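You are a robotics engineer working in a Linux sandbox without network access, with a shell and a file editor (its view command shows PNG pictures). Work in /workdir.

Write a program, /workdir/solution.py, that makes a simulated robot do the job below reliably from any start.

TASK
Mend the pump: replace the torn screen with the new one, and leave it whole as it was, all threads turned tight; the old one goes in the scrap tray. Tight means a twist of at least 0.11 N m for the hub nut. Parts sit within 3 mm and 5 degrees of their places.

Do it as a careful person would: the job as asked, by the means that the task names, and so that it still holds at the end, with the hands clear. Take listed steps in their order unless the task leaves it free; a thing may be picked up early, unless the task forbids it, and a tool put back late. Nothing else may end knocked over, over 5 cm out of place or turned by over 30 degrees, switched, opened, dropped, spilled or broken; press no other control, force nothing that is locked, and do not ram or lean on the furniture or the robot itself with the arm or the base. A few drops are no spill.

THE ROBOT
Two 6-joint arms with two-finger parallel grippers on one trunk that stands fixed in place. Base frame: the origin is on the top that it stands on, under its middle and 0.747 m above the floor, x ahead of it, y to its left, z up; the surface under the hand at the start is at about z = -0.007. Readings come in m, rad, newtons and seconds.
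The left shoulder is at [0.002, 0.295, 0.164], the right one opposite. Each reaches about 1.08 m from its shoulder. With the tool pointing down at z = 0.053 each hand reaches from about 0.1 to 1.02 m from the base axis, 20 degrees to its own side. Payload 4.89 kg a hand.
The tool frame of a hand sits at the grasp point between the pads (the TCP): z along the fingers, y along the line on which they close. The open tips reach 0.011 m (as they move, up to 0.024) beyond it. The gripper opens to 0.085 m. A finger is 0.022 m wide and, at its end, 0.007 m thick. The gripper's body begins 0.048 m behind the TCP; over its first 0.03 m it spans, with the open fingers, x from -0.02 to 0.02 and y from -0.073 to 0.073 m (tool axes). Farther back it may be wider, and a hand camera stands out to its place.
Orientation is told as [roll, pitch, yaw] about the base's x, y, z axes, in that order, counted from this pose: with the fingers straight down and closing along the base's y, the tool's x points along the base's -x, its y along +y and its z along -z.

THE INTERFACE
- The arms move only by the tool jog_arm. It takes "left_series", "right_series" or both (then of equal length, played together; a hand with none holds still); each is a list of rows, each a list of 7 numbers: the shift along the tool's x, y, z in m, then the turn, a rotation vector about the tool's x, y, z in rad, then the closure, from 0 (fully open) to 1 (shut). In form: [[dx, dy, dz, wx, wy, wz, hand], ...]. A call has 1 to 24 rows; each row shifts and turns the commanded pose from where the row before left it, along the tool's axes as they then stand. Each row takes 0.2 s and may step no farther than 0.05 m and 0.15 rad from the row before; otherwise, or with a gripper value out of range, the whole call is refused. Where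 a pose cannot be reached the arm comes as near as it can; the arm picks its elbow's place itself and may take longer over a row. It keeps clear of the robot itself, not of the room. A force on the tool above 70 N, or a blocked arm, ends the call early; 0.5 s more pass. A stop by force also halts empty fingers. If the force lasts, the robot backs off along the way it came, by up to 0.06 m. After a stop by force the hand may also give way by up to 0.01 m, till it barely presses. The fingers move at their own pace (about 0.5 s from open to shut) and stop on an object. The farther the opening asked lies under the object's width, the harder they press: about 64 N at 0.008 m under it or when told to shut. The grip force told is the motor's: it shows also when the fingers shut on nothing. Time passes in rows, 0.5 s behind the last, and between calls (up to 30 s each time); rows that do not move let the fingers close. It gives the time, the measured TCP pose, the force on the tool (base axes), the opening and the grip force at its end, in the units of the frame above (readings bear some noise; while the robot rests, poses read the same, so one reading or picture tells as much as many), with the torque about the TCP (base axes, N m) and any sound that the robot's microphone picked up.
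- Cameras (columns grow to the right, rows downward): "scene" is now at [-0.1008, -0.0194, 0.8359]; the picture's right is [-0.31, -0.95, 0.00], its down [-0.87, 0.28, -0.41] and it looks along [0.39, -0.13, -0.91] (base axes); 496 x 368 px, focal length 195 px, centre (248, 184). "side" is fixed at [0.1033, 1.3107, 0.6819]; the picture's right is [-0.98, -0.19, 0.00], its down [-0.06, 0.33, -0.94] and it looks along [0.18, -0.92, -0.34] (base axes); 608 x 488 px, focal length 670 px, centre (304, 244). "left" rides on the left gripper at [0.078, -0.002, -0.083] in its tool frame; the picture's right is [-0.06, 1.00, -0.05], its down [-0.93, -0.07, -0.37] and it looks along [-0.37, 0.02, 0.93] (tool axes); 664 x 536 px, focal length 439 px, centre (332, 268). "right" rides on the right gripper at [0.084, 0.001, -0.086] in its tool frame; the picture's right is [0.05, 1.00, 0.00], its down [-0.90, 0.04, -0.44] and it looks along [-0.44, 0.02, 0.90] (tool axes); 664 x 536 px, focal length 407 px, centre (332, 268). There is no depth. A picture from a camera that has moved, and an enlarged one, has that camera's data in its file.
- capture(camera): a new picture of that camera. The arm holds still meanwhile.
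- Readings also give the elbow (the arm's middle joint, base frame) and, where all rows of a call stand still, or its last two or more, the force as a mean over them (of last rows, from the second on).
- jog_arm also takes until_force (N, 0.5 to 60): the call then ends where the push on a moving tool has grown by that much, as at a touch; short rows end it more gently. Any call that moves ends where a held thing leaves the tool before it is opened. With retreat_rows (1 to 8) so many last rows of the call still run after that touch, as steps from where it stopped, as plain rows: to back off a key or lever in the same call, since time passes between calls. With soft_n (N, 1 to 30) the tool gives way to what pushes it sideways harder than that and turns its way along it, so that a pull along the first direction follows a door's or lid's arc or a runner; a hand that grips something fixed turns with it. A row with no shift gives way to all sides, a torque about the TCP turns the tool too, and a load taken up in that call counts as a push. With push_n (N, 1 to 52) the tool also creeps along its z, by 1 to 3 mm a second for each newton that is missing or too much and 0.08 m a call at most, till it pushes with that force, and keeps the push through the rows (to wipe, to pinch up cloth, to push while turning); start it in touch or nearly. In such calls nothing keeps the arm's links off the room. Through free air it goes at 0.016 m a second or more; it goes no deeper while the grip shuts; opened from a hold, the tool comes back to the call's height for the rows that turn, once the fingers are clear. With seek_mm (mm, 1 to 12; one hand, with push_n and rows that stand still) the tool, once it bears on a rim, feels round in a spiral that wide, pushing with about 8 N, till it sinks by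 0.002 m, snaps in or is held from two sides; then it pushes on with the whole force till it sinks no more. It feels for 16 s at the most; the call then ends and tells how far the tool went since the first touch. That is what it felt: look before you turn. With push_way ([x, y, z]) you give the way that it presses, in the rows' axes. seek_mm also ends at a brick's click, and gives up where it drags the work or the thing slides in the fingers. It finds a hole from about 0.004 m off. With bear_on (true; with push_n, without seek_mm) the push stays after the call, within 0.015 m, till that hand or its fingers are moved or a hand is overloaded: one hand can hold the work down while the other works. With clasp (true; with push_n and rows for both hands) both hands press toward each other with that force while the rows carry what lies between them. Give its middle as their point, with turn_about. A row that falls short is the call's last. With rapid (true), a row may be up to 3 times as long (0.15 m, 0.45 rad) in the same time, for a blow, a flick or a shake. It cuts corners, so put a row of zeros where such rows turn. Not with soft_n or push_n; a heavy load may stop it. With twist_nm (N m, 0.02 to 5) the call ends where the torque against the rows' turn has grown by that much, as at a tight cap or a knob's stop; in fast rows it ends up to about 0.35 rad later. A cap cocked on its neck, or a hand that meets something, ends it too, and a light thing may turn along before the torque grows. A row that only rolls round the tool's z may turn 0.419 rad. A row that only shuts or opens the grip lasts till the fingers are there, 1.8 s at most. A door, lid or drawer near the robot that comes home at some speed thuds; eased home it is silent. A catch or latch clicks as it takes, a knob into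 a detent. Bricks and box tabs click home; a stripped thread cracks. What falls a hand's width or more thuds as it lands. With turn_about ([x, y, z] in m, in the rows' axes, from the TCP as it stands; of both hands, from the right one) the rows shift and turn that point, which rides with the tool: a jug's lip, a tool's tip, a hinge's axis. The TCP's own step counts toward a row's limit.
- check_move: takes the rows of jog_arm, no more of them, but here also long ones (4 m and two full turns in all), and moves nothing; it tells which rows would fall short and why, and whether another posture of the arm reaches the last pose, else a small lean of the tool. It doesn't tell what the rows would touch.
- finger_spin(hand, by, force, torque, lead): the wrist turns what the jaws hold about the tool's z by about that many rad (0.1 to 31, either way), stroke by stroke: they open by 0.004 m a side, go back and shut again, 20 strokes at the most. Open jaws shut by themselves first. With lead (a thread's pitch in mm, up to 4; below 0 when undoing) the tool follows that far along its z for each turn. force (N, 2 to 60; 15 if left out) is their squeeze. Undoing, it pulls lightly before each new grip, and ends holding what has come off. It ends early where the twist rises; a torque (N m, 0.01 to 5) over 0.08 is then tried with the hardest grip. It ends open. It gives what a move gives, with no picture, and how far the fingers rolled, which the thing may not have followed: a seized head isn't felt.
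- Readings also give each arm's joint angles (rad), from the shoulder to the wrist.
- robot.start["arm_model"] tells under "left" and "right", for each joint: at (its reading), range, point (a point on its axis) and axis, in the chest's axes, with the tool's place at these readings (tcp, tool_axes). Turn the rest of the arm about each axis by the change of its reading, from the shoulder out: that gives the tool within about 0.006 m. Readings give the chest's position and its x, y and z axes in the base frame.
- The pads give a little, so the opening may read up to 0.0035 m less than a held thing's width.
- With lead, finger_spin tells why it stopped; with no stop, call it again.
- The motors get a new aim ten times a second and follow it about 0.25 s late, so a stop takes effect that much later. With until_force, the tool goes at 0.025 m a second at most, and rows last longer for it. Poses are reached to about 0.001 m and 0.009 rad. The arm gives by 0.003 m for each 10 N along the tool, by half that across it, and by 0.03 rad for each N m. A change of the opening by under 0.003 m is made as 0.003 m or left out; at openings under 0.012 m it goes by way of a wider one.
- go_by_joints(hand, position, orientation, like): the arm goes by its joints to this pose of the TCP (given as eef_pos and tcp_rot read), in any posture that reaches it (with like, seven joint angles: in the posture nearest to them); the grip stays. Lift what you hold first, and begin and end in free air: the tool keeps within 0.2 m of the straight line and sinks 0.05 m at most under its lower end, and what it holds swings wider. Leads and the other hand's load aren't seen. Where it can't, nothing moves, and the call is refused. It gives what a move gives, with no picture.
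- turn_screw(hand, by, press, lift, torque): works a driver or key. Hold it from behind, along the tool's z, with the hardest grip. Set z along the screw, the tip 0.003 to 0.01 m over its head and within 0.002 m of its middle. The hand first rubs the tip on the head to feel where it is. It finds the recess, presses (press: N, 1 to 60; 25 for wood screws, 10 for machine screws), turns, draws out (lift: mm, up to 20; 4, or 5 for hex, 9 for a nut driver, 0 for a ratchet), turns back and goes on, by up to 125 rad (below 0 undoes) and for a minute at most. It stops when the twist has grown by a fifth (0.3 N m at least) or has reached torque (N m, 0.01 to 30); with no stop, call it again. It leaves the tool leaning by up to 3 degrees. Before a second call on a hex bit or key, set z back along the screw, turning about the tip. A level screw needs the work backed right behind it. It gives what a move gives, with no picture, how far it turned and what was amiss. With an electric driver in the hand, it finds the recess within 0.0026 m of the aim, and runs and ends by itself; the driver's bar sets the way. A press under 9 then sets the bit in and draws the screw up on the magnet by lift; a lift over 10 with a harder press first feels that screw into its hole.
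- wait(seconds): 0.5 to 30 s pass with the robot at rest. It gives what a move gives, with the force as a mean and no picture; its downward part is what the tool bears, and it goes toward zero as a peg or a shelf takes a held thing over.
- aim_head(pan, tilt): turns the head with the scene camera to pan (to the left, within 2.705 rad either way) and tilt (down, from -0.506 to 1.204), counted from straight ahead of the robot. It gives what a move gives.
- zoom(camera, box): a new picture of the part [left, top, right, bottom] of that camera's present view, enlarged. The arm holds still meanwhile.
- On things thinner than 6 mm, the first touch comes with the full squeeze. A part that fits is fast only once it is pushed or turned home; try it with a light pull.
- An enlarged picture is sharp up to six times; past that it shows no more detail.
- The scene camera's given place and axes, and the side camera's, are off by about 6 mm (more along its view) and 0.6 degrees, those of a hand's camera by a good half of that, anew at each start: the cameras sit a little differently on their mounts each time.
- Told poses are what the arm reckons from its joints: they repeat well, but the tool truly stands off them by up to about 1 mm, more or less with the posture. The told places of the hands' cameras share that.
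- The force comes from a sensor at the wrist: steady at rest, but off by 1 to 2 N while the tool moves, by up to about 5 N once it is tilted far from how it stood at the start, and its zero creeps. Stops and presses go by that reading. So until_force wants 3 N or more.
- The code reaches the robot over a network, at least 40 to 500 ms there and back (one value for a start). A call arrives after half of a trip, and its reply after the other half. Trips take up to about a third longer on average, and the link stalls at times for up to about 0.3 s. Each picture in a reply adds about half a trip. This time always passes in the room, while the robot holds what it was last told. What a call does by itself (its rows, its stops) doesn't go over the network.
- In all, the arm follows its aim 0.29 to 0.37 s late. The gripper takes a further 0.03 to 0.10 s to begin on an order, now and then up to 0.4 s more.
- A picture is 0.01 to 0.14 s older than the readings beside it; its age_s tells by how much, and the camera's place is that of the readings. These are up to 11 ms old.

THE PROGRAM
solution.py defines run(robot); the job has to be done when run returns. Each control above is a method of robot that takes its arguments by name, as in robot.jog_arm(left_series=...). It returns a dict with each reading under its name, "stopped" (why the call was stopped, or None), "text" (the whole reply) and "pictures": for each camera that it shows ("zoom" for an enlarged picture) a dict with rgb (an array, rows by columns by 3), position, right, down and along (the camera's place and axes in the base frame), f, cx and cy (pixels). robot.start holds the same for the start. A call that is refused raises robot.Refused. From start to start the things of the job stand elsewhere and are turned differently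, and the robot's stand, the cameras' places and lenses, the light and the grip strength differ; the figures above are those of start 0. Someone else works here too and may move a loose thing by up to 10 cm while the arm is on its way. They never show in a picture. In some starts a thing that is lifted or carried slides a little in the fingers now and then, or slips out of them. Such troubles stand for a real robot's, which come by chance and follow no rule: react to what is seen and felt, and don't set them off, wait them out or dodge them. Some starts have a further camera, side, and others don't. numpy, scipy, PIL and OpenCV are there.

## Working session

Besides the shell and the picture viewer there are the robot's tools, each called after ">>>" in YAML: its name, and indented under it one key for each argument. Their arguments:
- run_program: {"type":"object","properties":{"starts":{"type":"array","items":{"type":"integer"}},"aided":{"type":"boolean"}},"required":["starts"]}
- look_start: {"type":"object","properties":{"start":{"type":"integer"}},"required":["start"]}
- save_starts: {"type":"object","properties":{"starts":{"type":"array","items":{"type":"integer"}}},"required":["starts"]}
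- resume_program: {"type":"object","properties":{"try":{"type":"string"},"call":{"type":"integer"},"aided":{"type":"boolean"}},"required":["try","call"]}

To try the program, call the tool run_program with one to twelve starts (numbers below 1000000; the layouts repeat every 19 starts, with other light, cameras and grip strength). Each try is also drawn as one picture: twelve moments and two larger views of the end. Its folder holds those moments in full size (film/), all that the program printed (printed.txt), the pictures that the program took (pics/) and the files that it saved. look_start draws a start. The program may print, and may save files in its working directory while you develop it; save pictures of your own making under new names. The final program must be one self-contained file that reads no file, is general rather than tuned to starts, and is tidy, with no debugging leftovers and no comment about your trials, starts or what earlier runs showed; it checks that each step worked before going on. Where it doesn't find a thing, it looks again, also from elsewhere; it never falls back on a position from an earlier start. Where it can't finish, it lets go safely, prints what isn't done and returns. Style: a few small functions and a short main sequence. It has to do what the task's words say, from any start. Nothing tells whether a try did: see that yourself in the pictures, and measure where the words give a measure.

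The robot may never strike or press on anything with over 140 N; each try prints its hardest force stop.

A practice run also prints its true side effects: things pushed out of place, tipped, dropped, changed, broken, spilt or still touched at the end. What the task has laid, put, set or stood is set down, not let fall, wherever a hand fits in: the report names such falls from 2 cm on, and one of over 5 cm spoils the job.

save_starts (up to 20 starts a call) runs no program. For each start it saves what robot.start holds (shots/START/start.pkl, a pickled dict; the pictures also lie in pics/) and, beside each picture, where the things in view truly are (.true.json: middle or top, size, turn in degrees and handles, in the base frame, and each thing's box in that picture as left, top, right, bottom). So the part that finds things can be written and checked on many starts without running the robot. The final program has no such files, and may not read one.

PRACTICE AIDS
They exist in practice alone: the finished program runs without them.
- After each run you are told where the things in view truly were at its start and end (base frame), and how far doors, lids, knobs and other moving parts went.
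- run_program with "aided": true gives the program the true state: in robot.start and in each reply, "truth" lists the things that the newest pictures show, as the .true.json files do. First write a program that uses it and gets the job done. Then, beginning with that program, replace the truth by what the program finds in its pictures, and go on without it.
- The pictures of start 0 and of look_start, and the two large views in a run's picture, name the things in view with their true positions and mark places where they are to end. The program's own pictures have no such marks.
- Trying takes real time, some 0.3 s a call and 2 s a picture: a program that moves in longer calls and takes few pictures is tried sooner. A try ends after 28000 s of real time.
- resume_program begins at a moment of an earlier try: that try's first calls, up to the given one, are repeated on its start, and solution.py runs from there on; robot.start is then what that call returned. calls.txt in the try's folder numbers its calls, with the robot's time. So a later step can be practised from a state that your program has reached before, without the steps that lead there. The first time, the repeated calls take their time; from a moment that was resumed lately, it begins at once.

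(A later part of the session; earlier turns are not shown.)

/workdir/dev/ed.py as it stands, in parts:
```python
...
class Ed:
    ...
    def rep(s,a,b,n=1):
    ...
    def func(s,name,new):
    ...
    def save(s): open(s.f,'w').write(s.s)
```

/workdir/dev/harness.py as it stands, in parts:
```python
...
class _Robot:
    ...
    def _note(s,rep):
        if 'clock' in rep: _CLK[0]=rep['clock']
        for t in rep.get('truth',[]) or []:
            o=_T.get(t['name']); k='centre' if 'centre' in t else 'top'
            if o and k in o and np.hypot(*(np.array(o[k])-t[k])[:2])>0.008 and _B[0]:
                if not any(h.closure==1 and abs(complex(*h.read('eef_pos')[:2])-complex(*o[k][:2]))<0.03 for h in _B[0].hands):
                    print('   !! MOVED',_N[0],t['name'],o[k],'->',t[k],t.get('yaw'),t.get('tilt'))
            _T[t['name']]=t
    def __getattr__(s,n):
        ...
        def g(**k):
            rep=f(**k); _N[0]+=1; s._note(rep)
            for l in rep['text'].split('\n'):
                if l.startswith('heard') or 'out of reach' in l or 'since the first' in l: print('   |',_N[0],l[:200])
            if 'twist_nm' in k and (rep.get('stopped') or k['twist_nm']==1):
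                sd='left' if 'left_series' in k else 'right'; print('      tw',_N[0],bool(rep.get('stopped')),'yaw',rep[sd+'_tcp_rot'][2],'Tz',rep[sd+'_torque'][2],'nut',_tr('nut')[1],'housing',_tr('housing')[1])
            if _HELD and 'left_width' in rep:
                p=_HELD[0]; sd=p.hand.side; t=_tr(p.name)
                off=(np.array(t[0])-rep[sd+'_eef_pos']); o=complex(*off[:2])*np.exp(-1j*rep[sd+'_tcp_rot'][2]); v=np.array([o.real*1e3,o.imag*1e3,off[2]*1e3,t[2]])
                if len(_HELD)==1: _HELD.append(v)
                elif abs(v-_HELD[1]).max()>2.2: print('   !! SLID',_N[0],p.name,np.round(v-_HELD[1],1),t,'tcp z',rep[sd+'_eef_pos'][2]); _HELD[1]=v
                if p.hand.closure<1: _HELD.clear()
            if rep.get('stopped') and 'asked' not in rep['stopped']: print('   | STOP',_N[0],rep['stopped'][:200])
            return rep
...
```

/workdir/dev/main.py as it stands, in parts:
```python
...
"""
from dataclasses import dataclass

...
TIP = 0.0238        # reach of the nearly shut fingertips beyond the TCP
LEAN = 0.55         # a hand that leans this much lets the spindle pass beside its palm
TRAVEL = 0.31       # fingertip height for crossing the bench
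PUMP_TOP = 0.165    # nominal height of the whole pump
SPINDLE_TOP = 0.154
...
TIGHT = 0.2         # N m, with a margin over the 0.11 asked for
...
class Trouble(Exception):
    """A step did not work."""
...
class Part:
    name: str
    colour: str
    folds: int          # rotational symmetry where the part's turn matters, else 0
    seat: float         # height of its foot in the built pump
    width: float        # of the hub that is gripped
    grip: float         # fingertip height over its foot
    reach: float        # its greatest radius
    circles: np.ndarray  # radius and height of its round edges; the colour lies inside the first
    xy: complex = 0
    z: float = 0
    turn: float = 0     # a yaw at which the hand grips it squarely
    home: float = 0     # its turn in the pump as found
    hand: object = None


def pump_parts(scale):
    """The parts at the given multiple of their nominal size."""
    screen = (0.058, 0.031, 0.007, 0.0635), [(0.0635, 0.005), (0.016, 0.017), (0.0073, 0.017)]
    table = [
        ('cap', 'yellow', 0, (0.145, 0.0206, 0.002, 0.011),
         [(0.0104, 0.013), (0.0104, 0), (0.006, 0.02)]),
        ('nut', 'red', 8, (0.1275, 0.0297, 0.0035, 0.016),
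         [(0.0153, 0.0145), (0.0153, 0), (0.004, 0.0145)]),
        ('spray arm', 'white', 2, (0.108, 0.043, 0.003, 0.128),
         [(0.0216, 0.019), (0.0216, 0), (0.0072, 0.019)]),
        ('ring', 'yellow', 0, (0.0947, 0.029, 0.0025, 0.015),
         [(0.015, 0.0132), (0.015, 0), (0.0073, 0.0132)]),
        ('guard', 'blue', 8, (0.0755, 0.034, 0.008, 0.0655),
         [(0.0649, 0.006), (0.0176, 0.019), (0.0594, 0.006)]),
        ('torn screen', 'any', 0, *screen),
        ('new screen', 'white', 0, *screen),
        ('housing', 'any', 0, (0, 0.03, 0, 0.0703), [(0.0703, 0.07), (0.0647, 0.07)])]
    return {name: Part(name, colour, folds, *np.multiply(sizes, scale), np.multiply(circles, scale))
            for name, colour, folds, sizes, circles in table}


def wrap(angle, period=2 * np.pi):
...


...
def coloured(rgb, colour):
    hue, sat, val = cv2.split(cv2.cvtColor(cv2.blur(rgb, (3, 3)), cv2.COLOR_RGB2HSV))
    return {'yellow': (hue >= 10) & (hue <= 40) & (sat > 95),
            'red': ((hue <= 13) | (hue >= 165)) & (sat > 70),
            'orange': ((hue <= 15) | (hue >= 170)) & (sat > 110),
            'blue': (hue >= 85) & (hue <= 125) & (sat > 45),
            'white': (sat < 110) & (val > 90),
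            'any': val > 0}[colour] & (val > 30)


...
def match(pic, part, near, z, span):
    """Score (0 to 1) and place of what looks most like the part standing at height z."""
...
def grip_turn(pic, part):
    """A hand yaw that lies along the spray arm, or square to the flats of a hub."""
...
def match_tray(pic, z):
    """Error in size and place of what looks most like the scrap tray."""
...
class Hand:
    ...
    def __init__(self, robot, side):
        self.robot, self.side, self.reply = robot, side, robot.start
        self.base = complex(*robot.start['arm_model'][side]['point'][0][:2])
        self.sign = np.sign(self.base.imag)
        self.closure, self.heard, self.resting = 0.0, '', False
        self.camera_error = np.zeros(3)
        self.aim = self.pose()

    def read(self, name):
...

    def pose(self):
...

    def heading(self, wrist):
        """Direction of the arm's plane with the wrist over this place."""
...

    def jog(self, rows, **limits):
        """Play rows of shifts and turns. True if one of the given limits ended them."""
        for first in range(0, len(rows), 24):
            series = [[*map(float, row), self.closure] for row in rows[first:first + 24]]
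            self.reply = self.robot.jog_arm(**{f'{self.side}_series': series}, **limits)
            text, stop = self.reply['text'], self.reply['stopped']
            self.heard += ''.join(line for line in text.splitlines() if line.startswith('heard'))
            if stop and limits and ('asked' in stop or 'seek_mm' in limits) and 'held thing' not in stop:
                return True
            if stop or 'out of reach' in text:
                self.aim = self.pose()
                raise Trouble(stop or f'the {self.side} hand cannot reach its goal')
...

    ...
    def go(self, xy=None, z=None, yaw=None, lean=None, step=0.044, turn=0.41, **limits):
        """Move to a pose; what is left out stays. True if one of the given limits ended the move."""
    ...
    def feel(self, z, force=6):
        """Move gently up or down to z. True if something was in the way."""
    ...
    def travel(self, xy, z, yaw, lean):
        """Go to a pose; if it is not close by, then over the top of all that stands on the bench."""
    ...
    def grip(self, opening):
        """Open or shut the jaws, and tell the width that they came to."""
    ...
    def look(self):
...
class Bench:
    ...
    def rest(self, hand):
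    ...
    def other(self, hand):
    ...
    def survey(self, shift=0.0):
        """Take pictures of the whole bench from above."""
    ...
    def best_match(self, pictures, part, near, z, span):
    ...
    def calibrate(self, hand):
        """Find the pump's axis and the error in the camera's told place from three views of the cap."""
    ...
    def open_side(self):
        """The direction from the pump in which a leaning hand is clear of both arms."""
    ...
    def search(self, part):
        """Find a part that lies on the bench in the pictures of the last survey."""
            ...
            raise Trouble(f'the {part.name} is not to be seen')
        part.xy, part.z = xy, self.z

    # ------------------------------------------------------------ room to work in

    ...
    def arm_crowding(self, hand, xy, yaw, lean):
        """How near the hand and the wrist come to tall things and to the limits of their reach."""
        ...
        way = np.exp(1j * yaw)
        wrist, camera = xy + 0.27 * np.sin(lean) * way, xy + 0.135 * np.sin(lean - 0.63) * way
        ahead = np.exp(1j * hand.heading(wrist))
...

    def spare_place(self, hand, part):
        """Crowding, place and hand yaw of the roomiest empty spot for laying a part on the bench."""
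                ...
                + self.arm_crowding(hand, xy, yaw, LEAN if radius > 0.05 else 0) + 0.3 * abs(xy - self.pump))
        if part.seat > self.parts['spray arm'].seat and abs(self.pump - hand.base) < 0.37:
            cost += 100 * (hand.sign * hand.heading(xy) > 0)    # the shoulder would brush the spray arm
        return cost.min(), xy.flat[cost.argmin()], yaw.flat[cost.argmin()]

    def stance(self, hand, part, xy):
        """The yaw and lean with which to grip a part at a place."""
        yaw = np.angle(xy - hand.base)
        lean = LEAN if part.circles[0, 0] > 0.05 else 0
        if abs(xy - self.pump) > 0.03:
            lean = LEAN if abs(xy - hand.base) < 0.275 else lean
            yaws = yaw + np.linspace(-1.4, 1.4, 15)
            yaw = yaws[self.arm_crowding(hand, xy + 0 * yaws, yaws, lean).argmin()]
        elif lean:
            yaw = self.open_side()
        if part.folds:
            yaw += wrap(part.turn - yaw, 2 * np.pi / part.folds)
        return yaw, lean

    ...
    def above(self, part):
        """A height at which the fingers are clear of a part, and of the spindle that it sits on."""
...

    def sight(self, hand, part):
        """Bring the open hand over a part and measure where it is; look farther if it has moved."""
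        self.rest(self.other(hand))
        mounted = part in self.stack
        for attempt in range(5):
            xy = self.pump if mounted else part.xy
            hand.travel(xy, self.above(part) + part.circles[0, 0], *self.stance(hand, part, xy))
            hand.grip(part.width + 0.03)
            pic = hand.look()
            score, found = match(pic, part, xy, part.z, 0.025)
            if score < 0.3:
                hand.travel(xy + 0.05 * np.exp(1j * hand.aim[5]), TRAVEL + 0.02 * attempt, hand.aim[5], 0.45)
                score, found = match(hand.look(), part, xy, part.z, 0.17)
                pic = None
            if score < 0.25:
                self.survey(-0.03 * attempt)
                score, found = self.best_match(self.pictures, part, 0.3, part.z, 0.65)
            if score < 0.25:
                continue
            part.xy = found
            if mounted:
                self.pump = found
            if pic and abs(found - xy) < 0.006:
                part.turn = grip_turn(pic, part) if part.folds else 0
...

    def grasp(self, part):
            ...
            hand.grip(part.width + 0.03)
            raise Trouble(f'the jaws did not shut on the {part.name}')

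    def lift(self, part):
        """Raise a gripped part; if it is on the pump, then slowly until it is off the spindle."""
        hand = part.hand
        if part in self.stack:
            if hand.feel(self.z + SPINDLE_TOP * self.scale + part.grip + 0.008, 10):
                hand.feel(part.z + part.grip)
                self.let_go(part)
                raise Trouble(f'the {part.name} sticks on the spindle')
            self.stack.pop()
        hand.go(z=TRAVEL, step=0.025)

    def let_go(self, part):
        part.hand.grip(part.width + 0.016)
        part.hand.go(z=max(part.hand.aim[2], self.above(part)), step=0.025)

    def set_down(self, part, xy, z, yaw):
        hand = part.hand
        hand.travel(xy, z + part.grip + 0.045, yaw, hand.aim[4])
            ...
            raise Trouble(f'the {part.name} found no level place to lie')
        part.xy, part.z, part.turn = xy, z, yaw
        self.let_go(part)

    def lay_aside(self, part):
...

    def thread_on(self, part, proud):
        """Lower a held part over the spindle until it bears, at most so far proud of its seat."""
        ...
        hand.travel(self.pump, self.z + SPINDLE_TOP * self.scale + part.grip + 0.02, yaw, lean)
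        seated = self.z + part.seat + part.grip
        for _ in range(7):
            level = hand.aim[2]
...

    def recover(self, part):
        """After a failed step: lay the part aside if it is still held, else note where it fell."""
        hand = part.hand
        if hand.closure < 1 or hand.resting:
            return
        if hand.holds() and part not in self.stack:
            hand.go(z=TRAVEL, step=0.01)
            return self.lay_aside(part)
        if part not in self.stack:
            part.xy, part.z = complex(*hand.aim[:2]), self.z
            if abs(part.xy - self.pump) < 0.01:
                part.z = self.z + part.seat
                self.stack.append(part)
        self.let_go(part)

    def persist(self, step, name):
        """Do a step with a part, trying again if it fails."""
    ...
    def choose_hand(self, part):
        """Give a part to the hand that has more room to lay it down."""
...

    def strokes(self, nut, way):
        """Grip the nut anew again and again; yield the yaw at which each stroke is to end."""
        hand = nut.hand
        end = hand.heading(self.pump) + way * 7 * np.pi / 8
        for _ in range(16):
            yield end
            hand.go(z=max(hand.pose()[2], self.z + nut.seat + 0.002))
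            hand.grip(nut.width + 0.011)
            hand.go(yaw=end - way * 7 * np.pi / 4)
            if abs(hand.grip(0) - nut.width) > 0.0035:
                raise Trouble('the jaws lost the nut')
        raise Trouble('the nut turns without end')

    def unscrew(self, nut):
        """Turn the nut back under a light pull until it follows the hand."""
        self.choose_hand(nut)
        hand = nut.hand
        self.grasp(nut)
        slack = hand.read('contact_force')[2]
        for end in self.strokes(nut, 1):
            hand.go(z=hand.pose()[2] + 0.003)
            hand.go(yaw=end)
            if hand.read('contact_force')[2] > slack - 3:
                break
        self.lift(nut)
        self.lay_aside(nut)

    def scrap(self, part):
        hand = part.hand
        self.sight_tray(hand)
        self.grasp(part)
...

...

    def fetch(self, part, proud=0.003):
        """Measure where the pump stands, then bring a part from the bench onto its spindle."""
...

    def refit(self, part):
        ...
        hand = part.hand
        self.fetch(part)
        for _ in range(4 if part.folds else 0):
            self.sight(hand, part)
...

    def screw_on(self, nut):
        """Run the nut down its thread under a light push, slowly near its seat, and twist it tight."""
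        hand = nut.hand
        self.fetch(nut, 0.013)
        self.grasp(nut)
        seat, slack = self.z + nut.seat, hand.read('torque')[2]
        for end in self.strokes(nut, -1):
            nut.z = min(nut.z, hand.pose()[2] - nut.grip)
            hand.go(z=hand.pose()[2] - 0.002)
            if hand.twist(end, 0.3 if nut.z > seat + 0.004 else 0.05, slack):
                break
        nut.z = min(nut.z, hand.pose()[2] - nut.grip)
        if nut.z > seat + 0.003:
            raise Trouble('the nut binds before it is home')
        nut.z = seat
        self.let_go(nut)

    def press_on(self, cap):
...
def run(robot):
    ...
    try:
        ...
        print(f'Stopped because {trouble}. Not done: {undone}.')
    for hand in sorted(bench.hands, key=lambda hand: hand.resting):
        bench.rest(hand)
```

```bash
cd /workdir && python - <<'EOF'
import sys; sys.path.insert(0,'dev')
from ed import Ed
e=Ed()
e.rep("('ring', 'yellow', 0,","('ring', 'brass', 0,")
e.rep("""    return {'yellow': (hue >= 10) & (hue <= 40) & (sat > 95),
""","""    yellow = (hue >= 10) & (hue <= 40) & (sat > 95)
    return {'yellow': yellow,
            'brass': yellow | (val > 215),
""")
e.rep("        self.closure, self.heard, self.resting = 0.0, '', False\n","        self.closure, self.heard, self.resting, self.load = 0.0, '', False, None\n")
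e.rep("if stop and limits and ('asked' in stop or 'seek_mm' in limits) and 'held thing' not in stop:","if stop and limits and 'held thing' not in stop:")
e.func('twist','''
    def overlook(self):
        """Rise and tip the hand about its wrist for a picture of all that lies round the fingertips."""
        x, y, _, _, lean, yaw = self.aim
        self.travel(complex(x, y) + WRIST * np.sin(lean) / 2 * np.exp(1j * yaw), TRAVEL + 0.04, yaw, lean / 2)
        self.grip(0.085)
        return self.look()

    def twist(self, end, pace, slack):
        """Turn clockwise up to a yaw, inching on once the twist has risen. True when it stays tight."""
        while self.aim[5] > end:
            felt = self.go(yaw=max(self.aim[5] - 23 * pace, end), turn=pace, twist_nm=0.07)
            for _ in range(70 if felt or self.read('torque')[2] > slack + 0.06 else 0):
                self.go(yaw=self.aim[5] - 0.008)
                if self.read('torque')[2] > slack + TIGHT:
                    return True
        return False
''')
e.func('holds','''
    def ease(self):
        """Squeeze a held thing no harder than carrying it needs."""
        if self.read('grasp_force') > 60:
            self.grip(self.read('width') - 0.008 * 55 / self.read('grasp_force'))

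    def holds(self, part):
        return self.load is part and self.read('width') > 0.085 * (1 - self.closure) + 0.002
''')
e.rep("LEAN = 0.55 ","WRIST = 0.27        # from the fingertips back to the wrist\nLEAN = 0.55 ")
e.rep("wrist, camera = xy + 0.27 * np.sin(lean) * way","wrist, camera = xy + WRIST * np.sin(lean) * way")
e.func('touch','''
    def touch(self, hand, xy, z, yaw, opening=0):
        """Feel for the height of a surface that lies at about z."""
        hand.travel(xy, z + 0.03, yaw, 0)
        hand.grip(opening)
        if not hand.go(z=z - 0.03, step=0.003, until_force=4):
            raise Trouble('nothing was felt where a surface should be')
        height = hand.aim[2]
        hand.go(z=height + 0.03, step=0.015)
        return height
''')
e.func('measure','''
    def take_stock(self):
        """Note where the parts are, by the present measures and with the near hand over the pump."""
        near = self.hands[0]
        self.parts = pump_parts(self.scale)
        new, arm = self.parts['new screen'], self.parts['spray arm']
        self.stack = [part for part in reversed(self.parts.values()) if part is not new]
        for part in self.stack:
            part.xy, part.z, part.hand = self.pump, self.z + part.seat, near
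        self.search(new)
        for part, place in ((new, new.xy), (self.parts['torn screen'], self.tray)):
            part.hand = max(self.hands, key=lambda hand: hand.sign * (place - self.pump).imag)
        near.go(self.pump, yaw=self.open_side(), lean=LEAN)
        arm.home = arm.turn = grip_turn(near.look(), arm)

    def measure(self):
        """Feel how high the bench and the pump are, and true both cameras."""
        near, far = self.hands
        self.calibrate(near)
        top = self.touch(near, self.pump, PUMP_TOP * self.scale, near.aim[5])
        self.take_stock()
        _, xy, yaw = self.spare_place(near, self.parts['cap'])
        self.z = self.touch(near, xy, 0, yaw)
        self.scale = (top - self.z) / PUMP_TOP
        self.calibrate(far)
        self.calibrate(near)
        self.take_stock()
''')
e.rep("""        if part.seat > self.parts['spray arm'].seat and abs(self.pump - hand.base) < 0.37:
""","""        arm = self.parts['spray arm']
        ends = self.pump + np.array([1, -1]) * arm.reach * np.exp(1j * arm.home)
        if part.seat > arm.seat and abs(ends - hand.base).min() < 0.235:
""")
e.func('stance','''
    def stance(self, hand, part, xy):
        """The yaw and lean with which to grip a part at a place."""
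        yaw = np.angle(xy - hand.base)
        lean = LEAN if part.circles[0, 0] > 0.05 else 0
        if abs(xy - self.pump) > 0.03:
            lean = LEAN if abs(xy - hand.base) < 0.275 else lean
            yaws = yaw + np.linspace(-1.4, 1.4, 17)
            yaw = yaws[(self.arm_crowding(hand, xy + 0 * yaws, yaws, lean) + abs(yaws - part.turn)).argmin()]
        elif lean:
            yaw = self.open_side()
        return part.squared(yaw, part.turn), lean
''')
e.rep("""    hand: object = None
""","""    hand: object = None

    def squared(self, yaw, turn):
        \"\"\"Of the yaws that look alike to this turn, the one nearest to the given yaw.\"\"\"
        return yaw + wrap(turn - yaw, 2 * np.pi / self.folds) if self.folds else yaw
""")
e.rep("""        part.xy, part.z = xy, self.z

""","""        part.xy, part.z, part.turn = xy, self.z, np.angle(xy - self.hands[0].base)

""") if 0 else None
e.func('sight','''
    def sight(self, hand, part):
        """Bring the open hand over a part and measure where it is; look farther if it has moved."""
        self.rest(self.other(hand))
        for attempt in range(5):
            xy = self.pump if part in self.stack else part.xy
            hand.travel(xy, self.above(part) + part.circles[0, 0], *self.stance(hand, part, xy))
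            hand.grip(part.width + 0.03)
            pic = hand.look()
            score, found = match(pic, part, xy, part.z, 0.025)
            centred = score > 0.3 and abs(found - xy) < 0.006
            if score < 0.3:
                score, found = match(hand.overlook(), part, xy, part.z, 0.17)
            if score < 0.3:
                self.survey(-0.03 * attempt)
                score, found = self.best_match(self.pictures, part, 0.3, part.z, 0.65)
            if score > 0.25:
                part.xy, self.pump = found, found if part in self.stack else self.pump
            if centred:
                part.turn = part.squared(part.turn, part.folds and grip_turn(pic, part))
                return
        raise Trouble(f'the {part.name} is not to be seen')
''')
e.rep("""            raise Trouble(f'the jaws did not shut on the {part.name}')
""","""            raise Trouble(f'the jaws did not shut on the {part.name}')
        hand.load = part
""")
e.func('lift','''
    def lift(self, part):
        """Raise a gripped part; if it is on the pump, then slowly until it is off the spindle."""
        hand = part.hand
        hand.ease()
        if part in self.stack:
            if hand.feel(max(self.z + SPINDLE_TOP * self.scale + part.grip + 0.008, hand.aim[2]), 10):
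                hand.feel(part.z + part.grip)
                raise Trouble(f'the {part.name} sticks on the spindle')
            self.stack.remove(part)
        hand.go(z=TRAVEL, step=0.025)
''')
e.func('let_go','''
    def let_go(self, part):
        part.hand.grip(part.width + 0.016)
        part.hand.load = None
        part.hand.go(z=max(part.hand.aim[2], self.above(part)), step=0.025)
''')
e.rep("""        if part.folds:
            yaw += wrap(part.home - yaw, 2 * np.pi / part.folds)
        hand.travel(self.pump, self.z + SPINDLE_TOP""","""        yaw = part.squared(yaw, part.home)
        hand.travel(self.pump, self.z + SPINDLE_TOP""")
e.rep("""        seated = self.z + part.seat + part.grip
        for _ in range(7):""","""        self.check_hold(part)
        seated = self.z + part.seat + part.grip
        for _ in range(7):""")
e.rep("""    def thread_on(self""","""    def check_hold(self, part):
        x, y, z = part.hand.pose()[:3]
        score, xy = match(part.hand.look(), part, complex(x, y), z - part.grip, 0.012)
        print('   HOLD', part.name, round(score, 2), np.round(1e3 * (xy - complex(x, y)) * np.exp(-1j * part.hand.aim[5]), 1))

    def thread_on(self""")
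e.func('recover','''
    def recover(self, part):
        """After a failed step: lay the part aside if it is still held, else note where it fell."""
        hand = part.hand
        if hand.load is not part:
            return
        if hand.holds(part) and part not in self.stack:
            hand.go(z=TRAVEL, step=0.01)
            return self.lay_aside(part)
        if part not in self.stack:
            part.xy, part.z = complex(*hand.aim[:2]), self.z
            if abs(part.xy - self.pump) < 0.01:
                part.z = self.z + part.seat
                self.stack.append(part)
        self.let_go(part)
''')
e.func('strokes','''
    def strokes(self, nut, way):
        """Grip the nut anew again and again; yield the yaw at which each stroke is to end."""
        hand = nut.hand
        end = hand.heading(self.pump) + way * 7 * np.pi / 8
        for _ in range(16):
            yield end
            hand.go(z=max(hand.pose()[2] + way * 0.0003, self.z + nut.seat + 0.002))
            hand.grip(nut.width + 0.011)
            hand.go(yaw=nut.squared(end - way * 7 * np.pi / 4, hand.aim[5]))
            if abs(hand.grip(0) - nut.width) > 0.0035:
                raise Trouble('the jaws lost the nut')
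            nut.z = hand.pose()[2] - nut.grip
        raise Trouble('the nut turns without end')
''')
e.func('unscrew','''
    def unscrew(self, nut):
        """Turn the nut back under a light pull until it follows the hand."""
        self.choose_hand(nut)
        hand = nut.hand
        self.grasp(nut)
        slack = hand.read('contact_force')[2]
        for end in self.strokes(nut, 1):
            hand.go(z=hand.pose()[2] + 0.0035)
            hand.go(yaw=end)
            if hand.read('contact_force')[2] > slack - 3 and not hand.feel(hand.aim[2] + 0.01):
                break
        self.lift(nut)
        self.lay_aside(nut)
''')
e.func('sight_tray','''
    def sight_tray(self, part):
        hand = part.hand
        self.rest(self.other(hand))
        hand.travel(self.tray, TRAVEL, *self.stance(hand, part, self.tray))
        error, tray = match_tray(hand.overlook(), self.z)
        if error > 0.015:
            self.survey()
            error, tray = min((match_tray(pic, self.z) for pic in self.pictures), key=lambda tray: tray[0])
        if error > 0.03:
            raise Trouble('the tray is not to be seen')
        self.tray = tray
''')
e.rep("self.sight_tray(hand)","self.sight_tray(part)",2)
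e.rep("def fetch(self, part, proud=0.003):","def fetch(self, part, proud):")
e.rep("self.fetch(part)\n","self.fetch(part, 0.007)\n")
e.rep("self.fetch(nut, 0.013)","self.fetch(nut, 0.017)")
e.func('screw_on','''
    def screw_on(self, nut):
        """Run the nut down its thread under a light push, twist it tight and feel that it is home."""
        hand = nut.hand
        self.fetch(nut, 0.017)
        self.grasp(nut)
        seat, slack = self.z + nut.seat, hand.read('torque')[2]
        for end in self.strokes(nut, -1):
            hand.go(z=hand.pose()[2] - 0.002)
            if hand.twist(end, 0.3 if nut.z > seat + 0.004 else 0.15, slack):
                break
        nut.z, top = seat, seat + nut.circles[0, 1]
        self.let_go(nut)
        if self.touch(hand, self.pump, top, hand.aim[5], 0.018) > top + 0.002:
            self.unscrew(nut)
            raise Trouble('the nut got tight before it was home')
''')
e.rep("""    for hand in sorted(bench.hands, key=lambda hand: hand.resting):
        bench.rest(hand)""","""    for hand in sorted(bench.hands, key=lambda hand: hand.resting):
        with suppress(Trouble, robot.Refused):
            bench.rest(hand)""")
e.rep("from dataclasses import","from contextlib import suppress\nfrom dataclasses import")
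e.rep("+ abs(yaws - part.turn)).argmin()]","+ part.laid * abs(yaws - part.turn)).argmin()]")
e.rep("    hand: object = None\n","    laid: bool = False  # it was laid down with the hand at that yaw\n    hand: object = None\n")
e.rep("part.xy, part.z, part.turn = xy, z, yaw\n","part.xy, part.z, part.turn, part.laid = xy, z, yaw, True\n")
e.save()
h=Ed('dev/harness.py')
h.rep("if p.hand.closure<1: _HELD.clear()","if p.hand.load is None: _HELD.clear()")
h.rep("any(h.closure==1 and abs(","any(h.load and abs(")
h.save()
EOF
cat dev/main.py dev/harness.py > solution.py && python -c "import solution"
```

```text
(no output)
```

>>> run_program:
  starts: [1,3,7,13,14,15,16,17,18,19,27,28]
  aided: true

```text
start 1: the program ran to its end; ended at 902 s after 557 calls; force stops 0; side effects: none; picture: runs/021_start1/film.png
truly, at the start (base frame, m): pump housing middle [0.275, 0.004, 0.085], turned 128.0 degrees; new screen middle [0.203, -0.276, 0.008], turned -150.0 degrees; filter guard middle [0.275, 0.005, 0.093], turned 128.0 degrees; spray arm middle [0.275, 0.005, 0.129], turned 128.0 degrees; hub nut middle [0.275, 0.005, 0.151], turned -162.0 degrees; spindle cap middle [0.275, 0.005, 0.171], turned 128.0 degrees; torn screen middle [0.275, 0.005, 0.073], turned 128.0 degrees; scrap tray top [0.124, 0.187, 0.002], turned 94.0 degrees; honey jar middle [0.379, -0.256, 0.046], turned -110.0 degrees
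truly, at the end (base frame, m): pump housing middle [0.274, 0.004, 0.085], turned 128.0 degrees; new screen middle [0.275, 0.005, 0.073], turned 34.0 degrees; filter guard middle [0.275, 0.005, 0.093], turned 128.0 degrees; spray arm middle [0.275, 0.004, 0.129], turned 124.0 degrees; hub nut middle [0.275, 0.005, 0.149], turned 70.0 degrees; spindle cap middle [0.275, 0.005, 0.171], turned 129.0 degrees; torn screen middle [0.124, 0.187, 0.012], turned -172.0 degrees; scrap tray top [0.124, 0.187, 0.002], turned 94.0 degrees

start 3: the program ran to its end; ended at 914 s after 547 calls; force stops 0; side effects: none; picture: runs/021_start3/film.png
truly, at the start (base frame, m): pump housing middle [0.181, 0.167, 0.075], turned -76.0 degrees; new screen middle [0.343, 0.41, 0.008], turned 55.0 degrees; filter guard middle [0.18, 0.167, 0.083], turned -76.0 degrees; spray arm middle [0.18, 0.167, 0.115], turned -76.0 degrees; hub nut middle [0.18, 0.167, 0.132], turned -76.0 degrees; spindle cap middle [0.18, 0.167, 0.152], turned -76.0 degrees; torn screen middle [0.18, 0.167, 0.066], turned -76.0 degrees; scrap tray top [0.329, -0.032, 0.004], turned -94.0 degrees; leaflet middle [0.627, 0.364, 0.123], turned -101.0 degrees
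truly, at the end (base frame, m): pump housing middle [0.181, 0.167, 0.075], turned -76.0 degrees; new screen middle [0.18, 0.167, 0.066], turned 47.0 degrees; filter guard middle [0.18, 0.167, 0.083], turned -76.0 degrees; spray arm middle [0.18, 0.167, 0.115], turned -77.0 degrees; hub nut middle [0.18, 0.167, 0.132], turned -141.0 degrees; spindle cap middle [0.18, 0.167, 0.152], turned -97.0 degrees; torn screen middle [0.332, -0.034, 0.012], turned -37.0 degrees; scrap tray top [0.329, -0.032, 0.004], turned -94.0 degrees

start 7: the program ran to its end; ended at 903 s after 494 calls; force stops 0; side effects: none; picture: runs/021_start7/film.png
truly, at the start (base frame, m): pump housing middle [0.225, 0.152, 0.083], turned -100.0 degrees; new screen middle [0.327, 0.367, 0.007], turned 142.0 degrees; filter guard middle [0.224, 0.153, 0.092], turned -100.0 degrees; spray arm middle [0.224, 0.153, 0.128], turned -100.0 degrees; hub nut middle [0.224, 0.153, 0.149], turned 88.0 degrees; spindle cap middle [0.224, 0.153, 0.17], turned -100.0 degrees; torn screen middle [0.224, 0.153, 0.072], turned -100.0 degrees; scrap tray top [0.232, -0.075, 0.002], turned -94.0 degrees; ketchup bottle middle [0.464, -0.083, 0.093], turned -114.0 degrees; leaflet middle [0.606, 0.227, 0.124], turned -101.0 degrees
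truly, at the end (base frame, m): pump housing middle [0.224, 0.154, 0.083], turned -99.0 degrees; new screen middle [0.223, 0.154, 0.072], turned 39.0 degrees; filter guard middle [0.223, 0.153, 0.092], turned -99.0 degrees; spray arm middle [0.223, 0.154, 0.128], turned -101.0 degrees; hub nut middle [0.223, 0.154, 0.147], turned -148.0 degrees; spindle cap middle [0.223, 0.154, 0.17], turned -139.0 degrees; torn screen middle [0.234, -0.074, 0.011], turned -7.0 degrees; scrap tray top [0.232, -0.075, 0.002], turned -94.0 degrees

start 13: the program ran to its end; ended at 858 s after 505 calls; force stops 0; side effects: none; picture: runs/021_start13/film.png
truly, at the start (base frame, m): pump housing middle [0.283, -0.129, 0.071], turned -44.0 degrees; new screen middle [0.245, -0.36, 0.002], turned -174.0 degrees; filter guard middle [0.282, -0.13, 0.08], turned -44.0 degrees; spray arm middle [0.282, -0.13, 0.112], turned -44.0 degrees; hub nut middle [0.282, -0.13, 0.13], turned -44.0 degrees; spindle cap middle [0.282, -0.13, 0.151], turned -44.0 degrees; torn screen middle [0.282, -0.13, 0.061], turned -44.0 degrees; scrap tray top [0.257, 0.177, -0.003], turned -88.0 degrees; leaflet middle [0.509, -0.101, 0.126], turned -92.0 degrees; ketchup bottle middle [0.671, 0.242, 0.088], turned -175.0 degrees
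truly, at the end (base frame, m): pump housing middle [0.283, -0.129, 0.071], turned -44.0 degrees; new screen middle [0.282, -0.13, 0.061], turned -107.0 degrees; filter guard middle [0.282, -0.13, 0.08], turned 1.0 degrees; spray arm middle [0.283, -0.13, 0.112], turned -46.0 degrees; hub nut middle [0.282, -0.13, 0.13], turned -125.0 degrees; spindle cap middle [0.282, -0.13, 0.151], turned -45.0 degrees; torn screen middle [0.26, 0.18, 0.006], turned -170.0 degrees; scrap tray top [0.257, 0.177, -0.003], turned -88.0 degrees

start 14: the program ran to its end; ended at 959 s after 512 calls; force stops 0; side effects: none; picture: runs/021_start14/film.png
truly, at the start (base frame, m): pump housing middle [0.279, 0.149, 0.079], turned -92.0 degrees; new screen middle [0.293, 0.398, 0.009], turned -100.0 degrees; filter guard middle [0.278, 0.149, 0.088], turned -92.0 degrees; spray arm middle [0.278, 0.149, 0.121], turned -92.0 degrees; hub nut middle [0.278, 0.149, 0.141], turned 165.0 degrees; spindle cap middle [0.278, 0.149, 0.159], turned -92.0 degrees; torn screen middle [0.278, 0.149, 0.069], turned -92.0 degrees; scrap tray top [0.228, -0.136, 0.004], turned -89.0 degrees; water bottle middle [0.474, -0.074, 0.1], turned 178.0 degrees; leaflet middle [0.525, 0.275, 0.127], turned -75.0 degrees; scrap tray middle [0.228, -0.136, 0.013], turned -89.0 degrees
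truly, at the end (base frame, m): pump housing middle [0.279, 0.149, 0.079], turned -92.0 degrees; new screen middle [0.278, 0.149, 0.069], turned 138.0 degrees; filter guard middle [0.278, 0.149, 0.088], turned -92.0 degrees; spray arm middle [0.278, 0.149, 0.121], turned -93.0 degrees; hub nut middle [0.278, 0.149, 0.139], turned -76.0 degrees; spindle cap middle [0.278, 0.149, 0.159], turned -91.0 degrees; torn screen middle [0.233, -0.134, 0.013], turned 7.0 degrees; scrap tray top [0.228, -0.136, 0.004], turned -89.0 degrees

start 15: the program ran to its end; ended at 787 s after 483 calls; force stops 0; side effects: none; picture: runs/021_start15/film.png
truly, at the start (base frame, m): pump housing middle [0.315, -0.096, 0.086], turned -63.0 degrees; new screen middle [0.301, -0.335, 0.009], turned 57.0 degrees; filter guard middle [0.314, -0.096, 0.095], turned -63.0 degrees; spray arm middle [0.314, -0.096, 0.131], turned -63.0 degrees; hub nut middle [0.314, -0.096, 0.15], turned -63.0 degrees; spindle cap middle [0.314, -0.096, 0.173], turned -63.0 degrees; torn screen middle [0.314, -0.096, 0.074], turned -63.0 degrees; scrap tray top [0.238, 0.157, 0.003], turned -94.0 degrees; leaflet middle [0.574, -0.122, 0.126], turned -102.0 degrees
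truly, at the end (base frame, m): pump housing middle [0.314, -0.096, 0.086], turned -63.0 degrees; new screen middle [0.313, -0.095, 0.074], turned 152.0 degrees; filter guard middle [0.313, -0.096, 0.095], turned -63.0 degrees; spray arm middle [0.313, -0.096, 0.131], turned -64.0 degrees; hub nut middle [0.313, -0.096, 0.15], turned -152.0 degrees; spindle cap middle [0.313, -0.096, 0.173], turned -64.0 degrees; torn screen middle [0.239, 0.158, 0.013], turned -124.0 degrees; scrap tray top [0.238, 0.156, 0.003], turned -94.0 degrees

start 16: the program ran to its end; ended at 851 s after 481 calls; force stops 0; side effects: none; picture: runs/021_start16/film.png
truly, at the start (base frame, m): pump housing middle [0.244, 0.114, 0.073], turned -161.0 degrees; new screen middle [0.287, 0.382, 0.0], turned -96.0 degrees; filter guard middle [0.243, 0.114, 0.081], turned -161.0 degrees; spray arm middle [0.243, 0.114, 0.115], turned -161.0 degrees; hub nut middle [0.243, 0.114, 0.136], turned 113.0 degrees; spindle cap middle [0.243, 0.114, 0.155], turned -161.0 degrees; torn screen middle [0.243, 0.114, 0.062], turned -161.0 degrees; scrap tray top [0.288, -0.162, -0.005], turned -83.0 degrees; leaflet middle [0.576, 0.173, 0.126], turned -103.0 degrees; scrap tray middle [0.288, -0.162, 0.003], turned -83.0 degrees; instant noodle cup middle [0.505, 0.556, 0.041], turned -82.0 degrees
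truly, at the end (base frame, m): pump housing middle [0.244, 0.114, 0.073], turned -160.0 degrees; new screen middle [0.244, 0.115, 0.062], turned -147.0 degrees; filter guard middle [0.244, 0.115, 0.081], turned -161.0 degrees; spray arm middle [0.244, 0.114, 0.115], turned -158.0 degrees; hub nut middle [0.244, 0.115, 0.134], turned 174.0 degrees; spindle cap middle [0.244, 0.115, 0.155], turned -163.0 degrees; torn screen middle [0.29, -0.164, 0.004], turned -87.0 degrees; scrap tray top [0.288, -0.162, -0.005], turned -83.0 degrees

start 17: the program ran to its end; ended at 894 s after 510 calls; force stops 0; side effects: none; picture: runs/021_start17/film.png
truly, at the start (base frame, m): pump housing middle [0.369, 0.107, 0.08], turned -117.0 degrees; new screen middle [0.23, -0.105, 0.004], turned -169.0 degrees; filter guard middle [0.368, 0.107, 0.089], turned -117.0 degrees; spray arm middle [0.368, 0.107, 0.124], turned -117.0 degrees; hub nut middle [0.368, 0.107, 0.146], turned 174.0 degrees; spindle cap middle [0.368, 0.107, 0.166], turned -117.0 degrees; torn screen middle [0.368, 0.107, 0.069], turned -117.0 degrees; scrap tray top [0.259, 0.408, -0.001], turned -85.0 degrees; soda can middle [0.575, 0.464, 0.056], turned -2.0 degrees; leaflet middle [0.589, 0.099, 0.123], turned -92.0 degrees
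truly, at the end (base frame, m): pump housing middle [0.369, 0.107, 0.08], turned -117.0 degrees; new screen middle [0.368, 0.107, 0.069], turned 137.0 degrees; filter guard middle [0.368, 0.108, 0.089], turned -117.0 degrees; spray arm middle [0.368, 0.108, 0.124], turned -116.0 degrees; hub nut middle [0.368, 0.107, 0.144], turned -129.0 degrees; spindle cap middle [0.368, 0.107, 0.166], turned -117.0 degrees; torn screen middle [0.26, 0.407, 0.008], turned -77.0 degrees; scrap tray top [0.259, 0.408, -0.001], turned -85.0 degrees

start 18: the program ran to its end; ended at 799 s after 486 calls; force stops 0; side effects: none; picture: runs/021_start18/film.png
truly, at the start (base frame, m): pump housing middle [0.254, 0.06, 0.074], turned -75.0 degrees; new screen middle [0.187, 0.269, 0.006], turned -51.0 degrees; filter guard middle [0.253, 0.06, 0.082], turned -75.0 degrees; spray arm middle [0.253, 0.06, 0.114], turned -75.0 degrees; hub nut middle [0.253, 0.06, 0.132], turned -75.0 degrees; spindle cap middle [0.253, 0.06, 0.152], turned -75.0 degrees; torn screen middle [0.253, 0.06, 0.065], turned -75.0 degrees; scrap tray top [0.264, -0.176, 0.002], turned -92.0 degrees; leaflet middle [0.563, 0.188, 0.122], turned -96.0 degrees
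truly, at the end (base frame, m): pump housing middle [0.254, 0.06, 0.074], turned -75.0 degrees; new screen middle [0.253, 0.06, 0.065], turned -96.0 degrees; filter guard middle [0.254, 0.06, 0.082], turned -75.0 degrees; spray arm middle [0.254, 0.06, 0.114], turned -76.0 degrees; hub nut middle [0.253, 0.06, 0.132], turned 8.0 degrees; spindle cap middle [0.253, 0.06, 0.152], turned -75.0 degrees; torn screen middle [0.264, -0.174, 0.01], turned 9.0 degrees; scrap tray top [0.264, -0.176, 0.002], turned -92.0 degrees

start 19: the program ran to its end; ended at 764 s after 465 calls; force stops 0; side effects: none; picture: runs/021_start19/film.png
truly, at the start (base frame, m): pump housing middle [0.295, -0.122, 0.07], turned -169.0 degrees; new screen middle [0.256, -0.363, 0.001], turned 129.0 degrees; filter guard middle [0.295, -0.121, 0.078], turned -169.0 degrees; spray arm middle [0.295, -0.121, 0.11], turned -169.0 degrees; hub nut middle [0.295, -0.121, 0.128], turned -169.0 degrees; spindle cap middle [0.295, -0.121, 0.148], turned -169.0 degrees; torn screen middle [0.295, -0.121, 0.06], turned -169.0 degrees; scrap tray top [0.231, 0.128, -0.003], turned -84.0 degrees; leaflet middle [0.563, -0.075, 0.128], turned -73.0 degrees; cereal box middle [0.38, -0.657, 0.133], turned -99.0 degrees; scrap tray middle [0.231, 0.128, 0.005], turned -84.0 degrees
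truly, at the end (base frame, m): pump housing middle [0.291, -0.122, 0.07], turned -127.0 degrees; new screen middle [0.29, -0.122, 0.06], turned -172.0 degrees; filter guard middle [0.29, -0.122, 0.078], turned -124.0 degrees; spray arm middle [0.29, -0.122, 0.11], turned 18.0 degrees; hub nut middle [0.29, -0.122, 0.134], turned 128.0 degrees; spindle cap middle [0.41, -0.4, 0.003], turned 156.0 degrees; torn screen middle [0.232, 0.128, 0.005], turned -171.0 degrees; scrap tray top [0.231, 0.128, -0.003], turned -84.0 degrees

start 27: the program ran to its end; ended at 886 s after 504 calls; force stops 0; side effects: none; picture: runs/021_start27/film.png
truly, at the start (base frame, m): pump housing middle [0.424, 0.078, 0.079], turned -127.0 degrees; new screen middle [0.25, 0.347, 0.001], turned -32.0 degrees; filter guard middle [0.423, 0.079, 0.088], turned -127.0 degrees; spray arm middle [0.423, 0.079, 0.124], turned -127.0 degrees; hub nut middle [0.423, 0.079, 0.146], turned 50.0 degrees; spindle cap middle [0.423, 0.079, 0.167], turned -127.0 degrees; torn screen middle [0.423, 0.079, 0.068], turned -127.0 degrees; scrap tray top [0.293, -0.149, -0.004], turned -92.0 degrees; paper towel roll middle [0.465, 0.383, 0.131], turned -133.0 degrees; leaflet middle [0.677, 0.157, 0.119], turned -95.0 degrees
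truly, at the end (base frame, m): pump housing middle [0.424, 0.078, 0.079], turned -127.0 degrees; new screen middle [0.424, 0.079, 0.068], turned -66.0 degrees; filter guard middle [0.423, 0.079, 0.088], turned -127.0 degrees; spray arm middle [0.423, 0.079, 0.124], turned -128.0 degrees; hub nut middle [0.423, 0.079, 0.144], turned -96.0 degrees; spindle cap middle [0.423, 0.079, 0.167], turned -125.0 degrees; torn screen middle [0.299, -0.149, 0.005], turned -65.0 degrees; scrap tray top [0.293, -0.149, -0.004], turned -92.0 degrees; paper towel roll middle [0.465, 0.383, 0.131], turned -133.0 degrees

start 28: the program ran to its end; ended at 1029 s after 621 calls; force stops 0; side effects: none; picture: runs/021_start28/film.png
truly, at the start (base frame, m): pump housing middle [0.264, -0.115, 0.084], turned -96.0 degrees; new screen middle [0.274, -0.34, 0.006], turned 175.0 degrees; filter guard middle [0.263, -0.115, 0.093], turned -96.0 degrees; spray arm middle [0.263, -0.115, 0.129], turned -96.0 degrees; hub nut middle [0.263, -0.115, 0.151], turned 63.0 degrees; spindle cap middle [0.263, -0.115, 0.172], turned -96.0 degrees; torn screen middle [0.263, -0.115, 0.073], turned -96.0 degrees; scrap tray top [0.214, 0.141, 0.001], turned -82.0 degrees; instant noodle cup middle [0.586, -0.455, 0.047], turned -58.0 degrees; leaflet middle [0.552, -0.117, 0.126], turned -66.0 degrees
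truly, at the end (base frame, m): pump housing middle [0.272, -0.131, 0.084], turned -95.0 degrees; new screen middle [0.271, -0.13, 0.073], turned -119.0 degrees; filter guard middle [0.271, -0.13, 0.093], turned -95.0 degrees; spray arm middle [0.271, -0.13, 0.129], turned -96.0 degrees; hub nut middle [0.271, -0.131, 0.149], turned 139.0 degrees; spindle cap middle [0.271, -0.13, 0.173], turned -99.0 degrees; torn screen middle [0.217, 0.139, 0.01], turned -149.0 degrees; scrap tray top [0.215, 0.14, 0.001], turned -82.0 degrees
```

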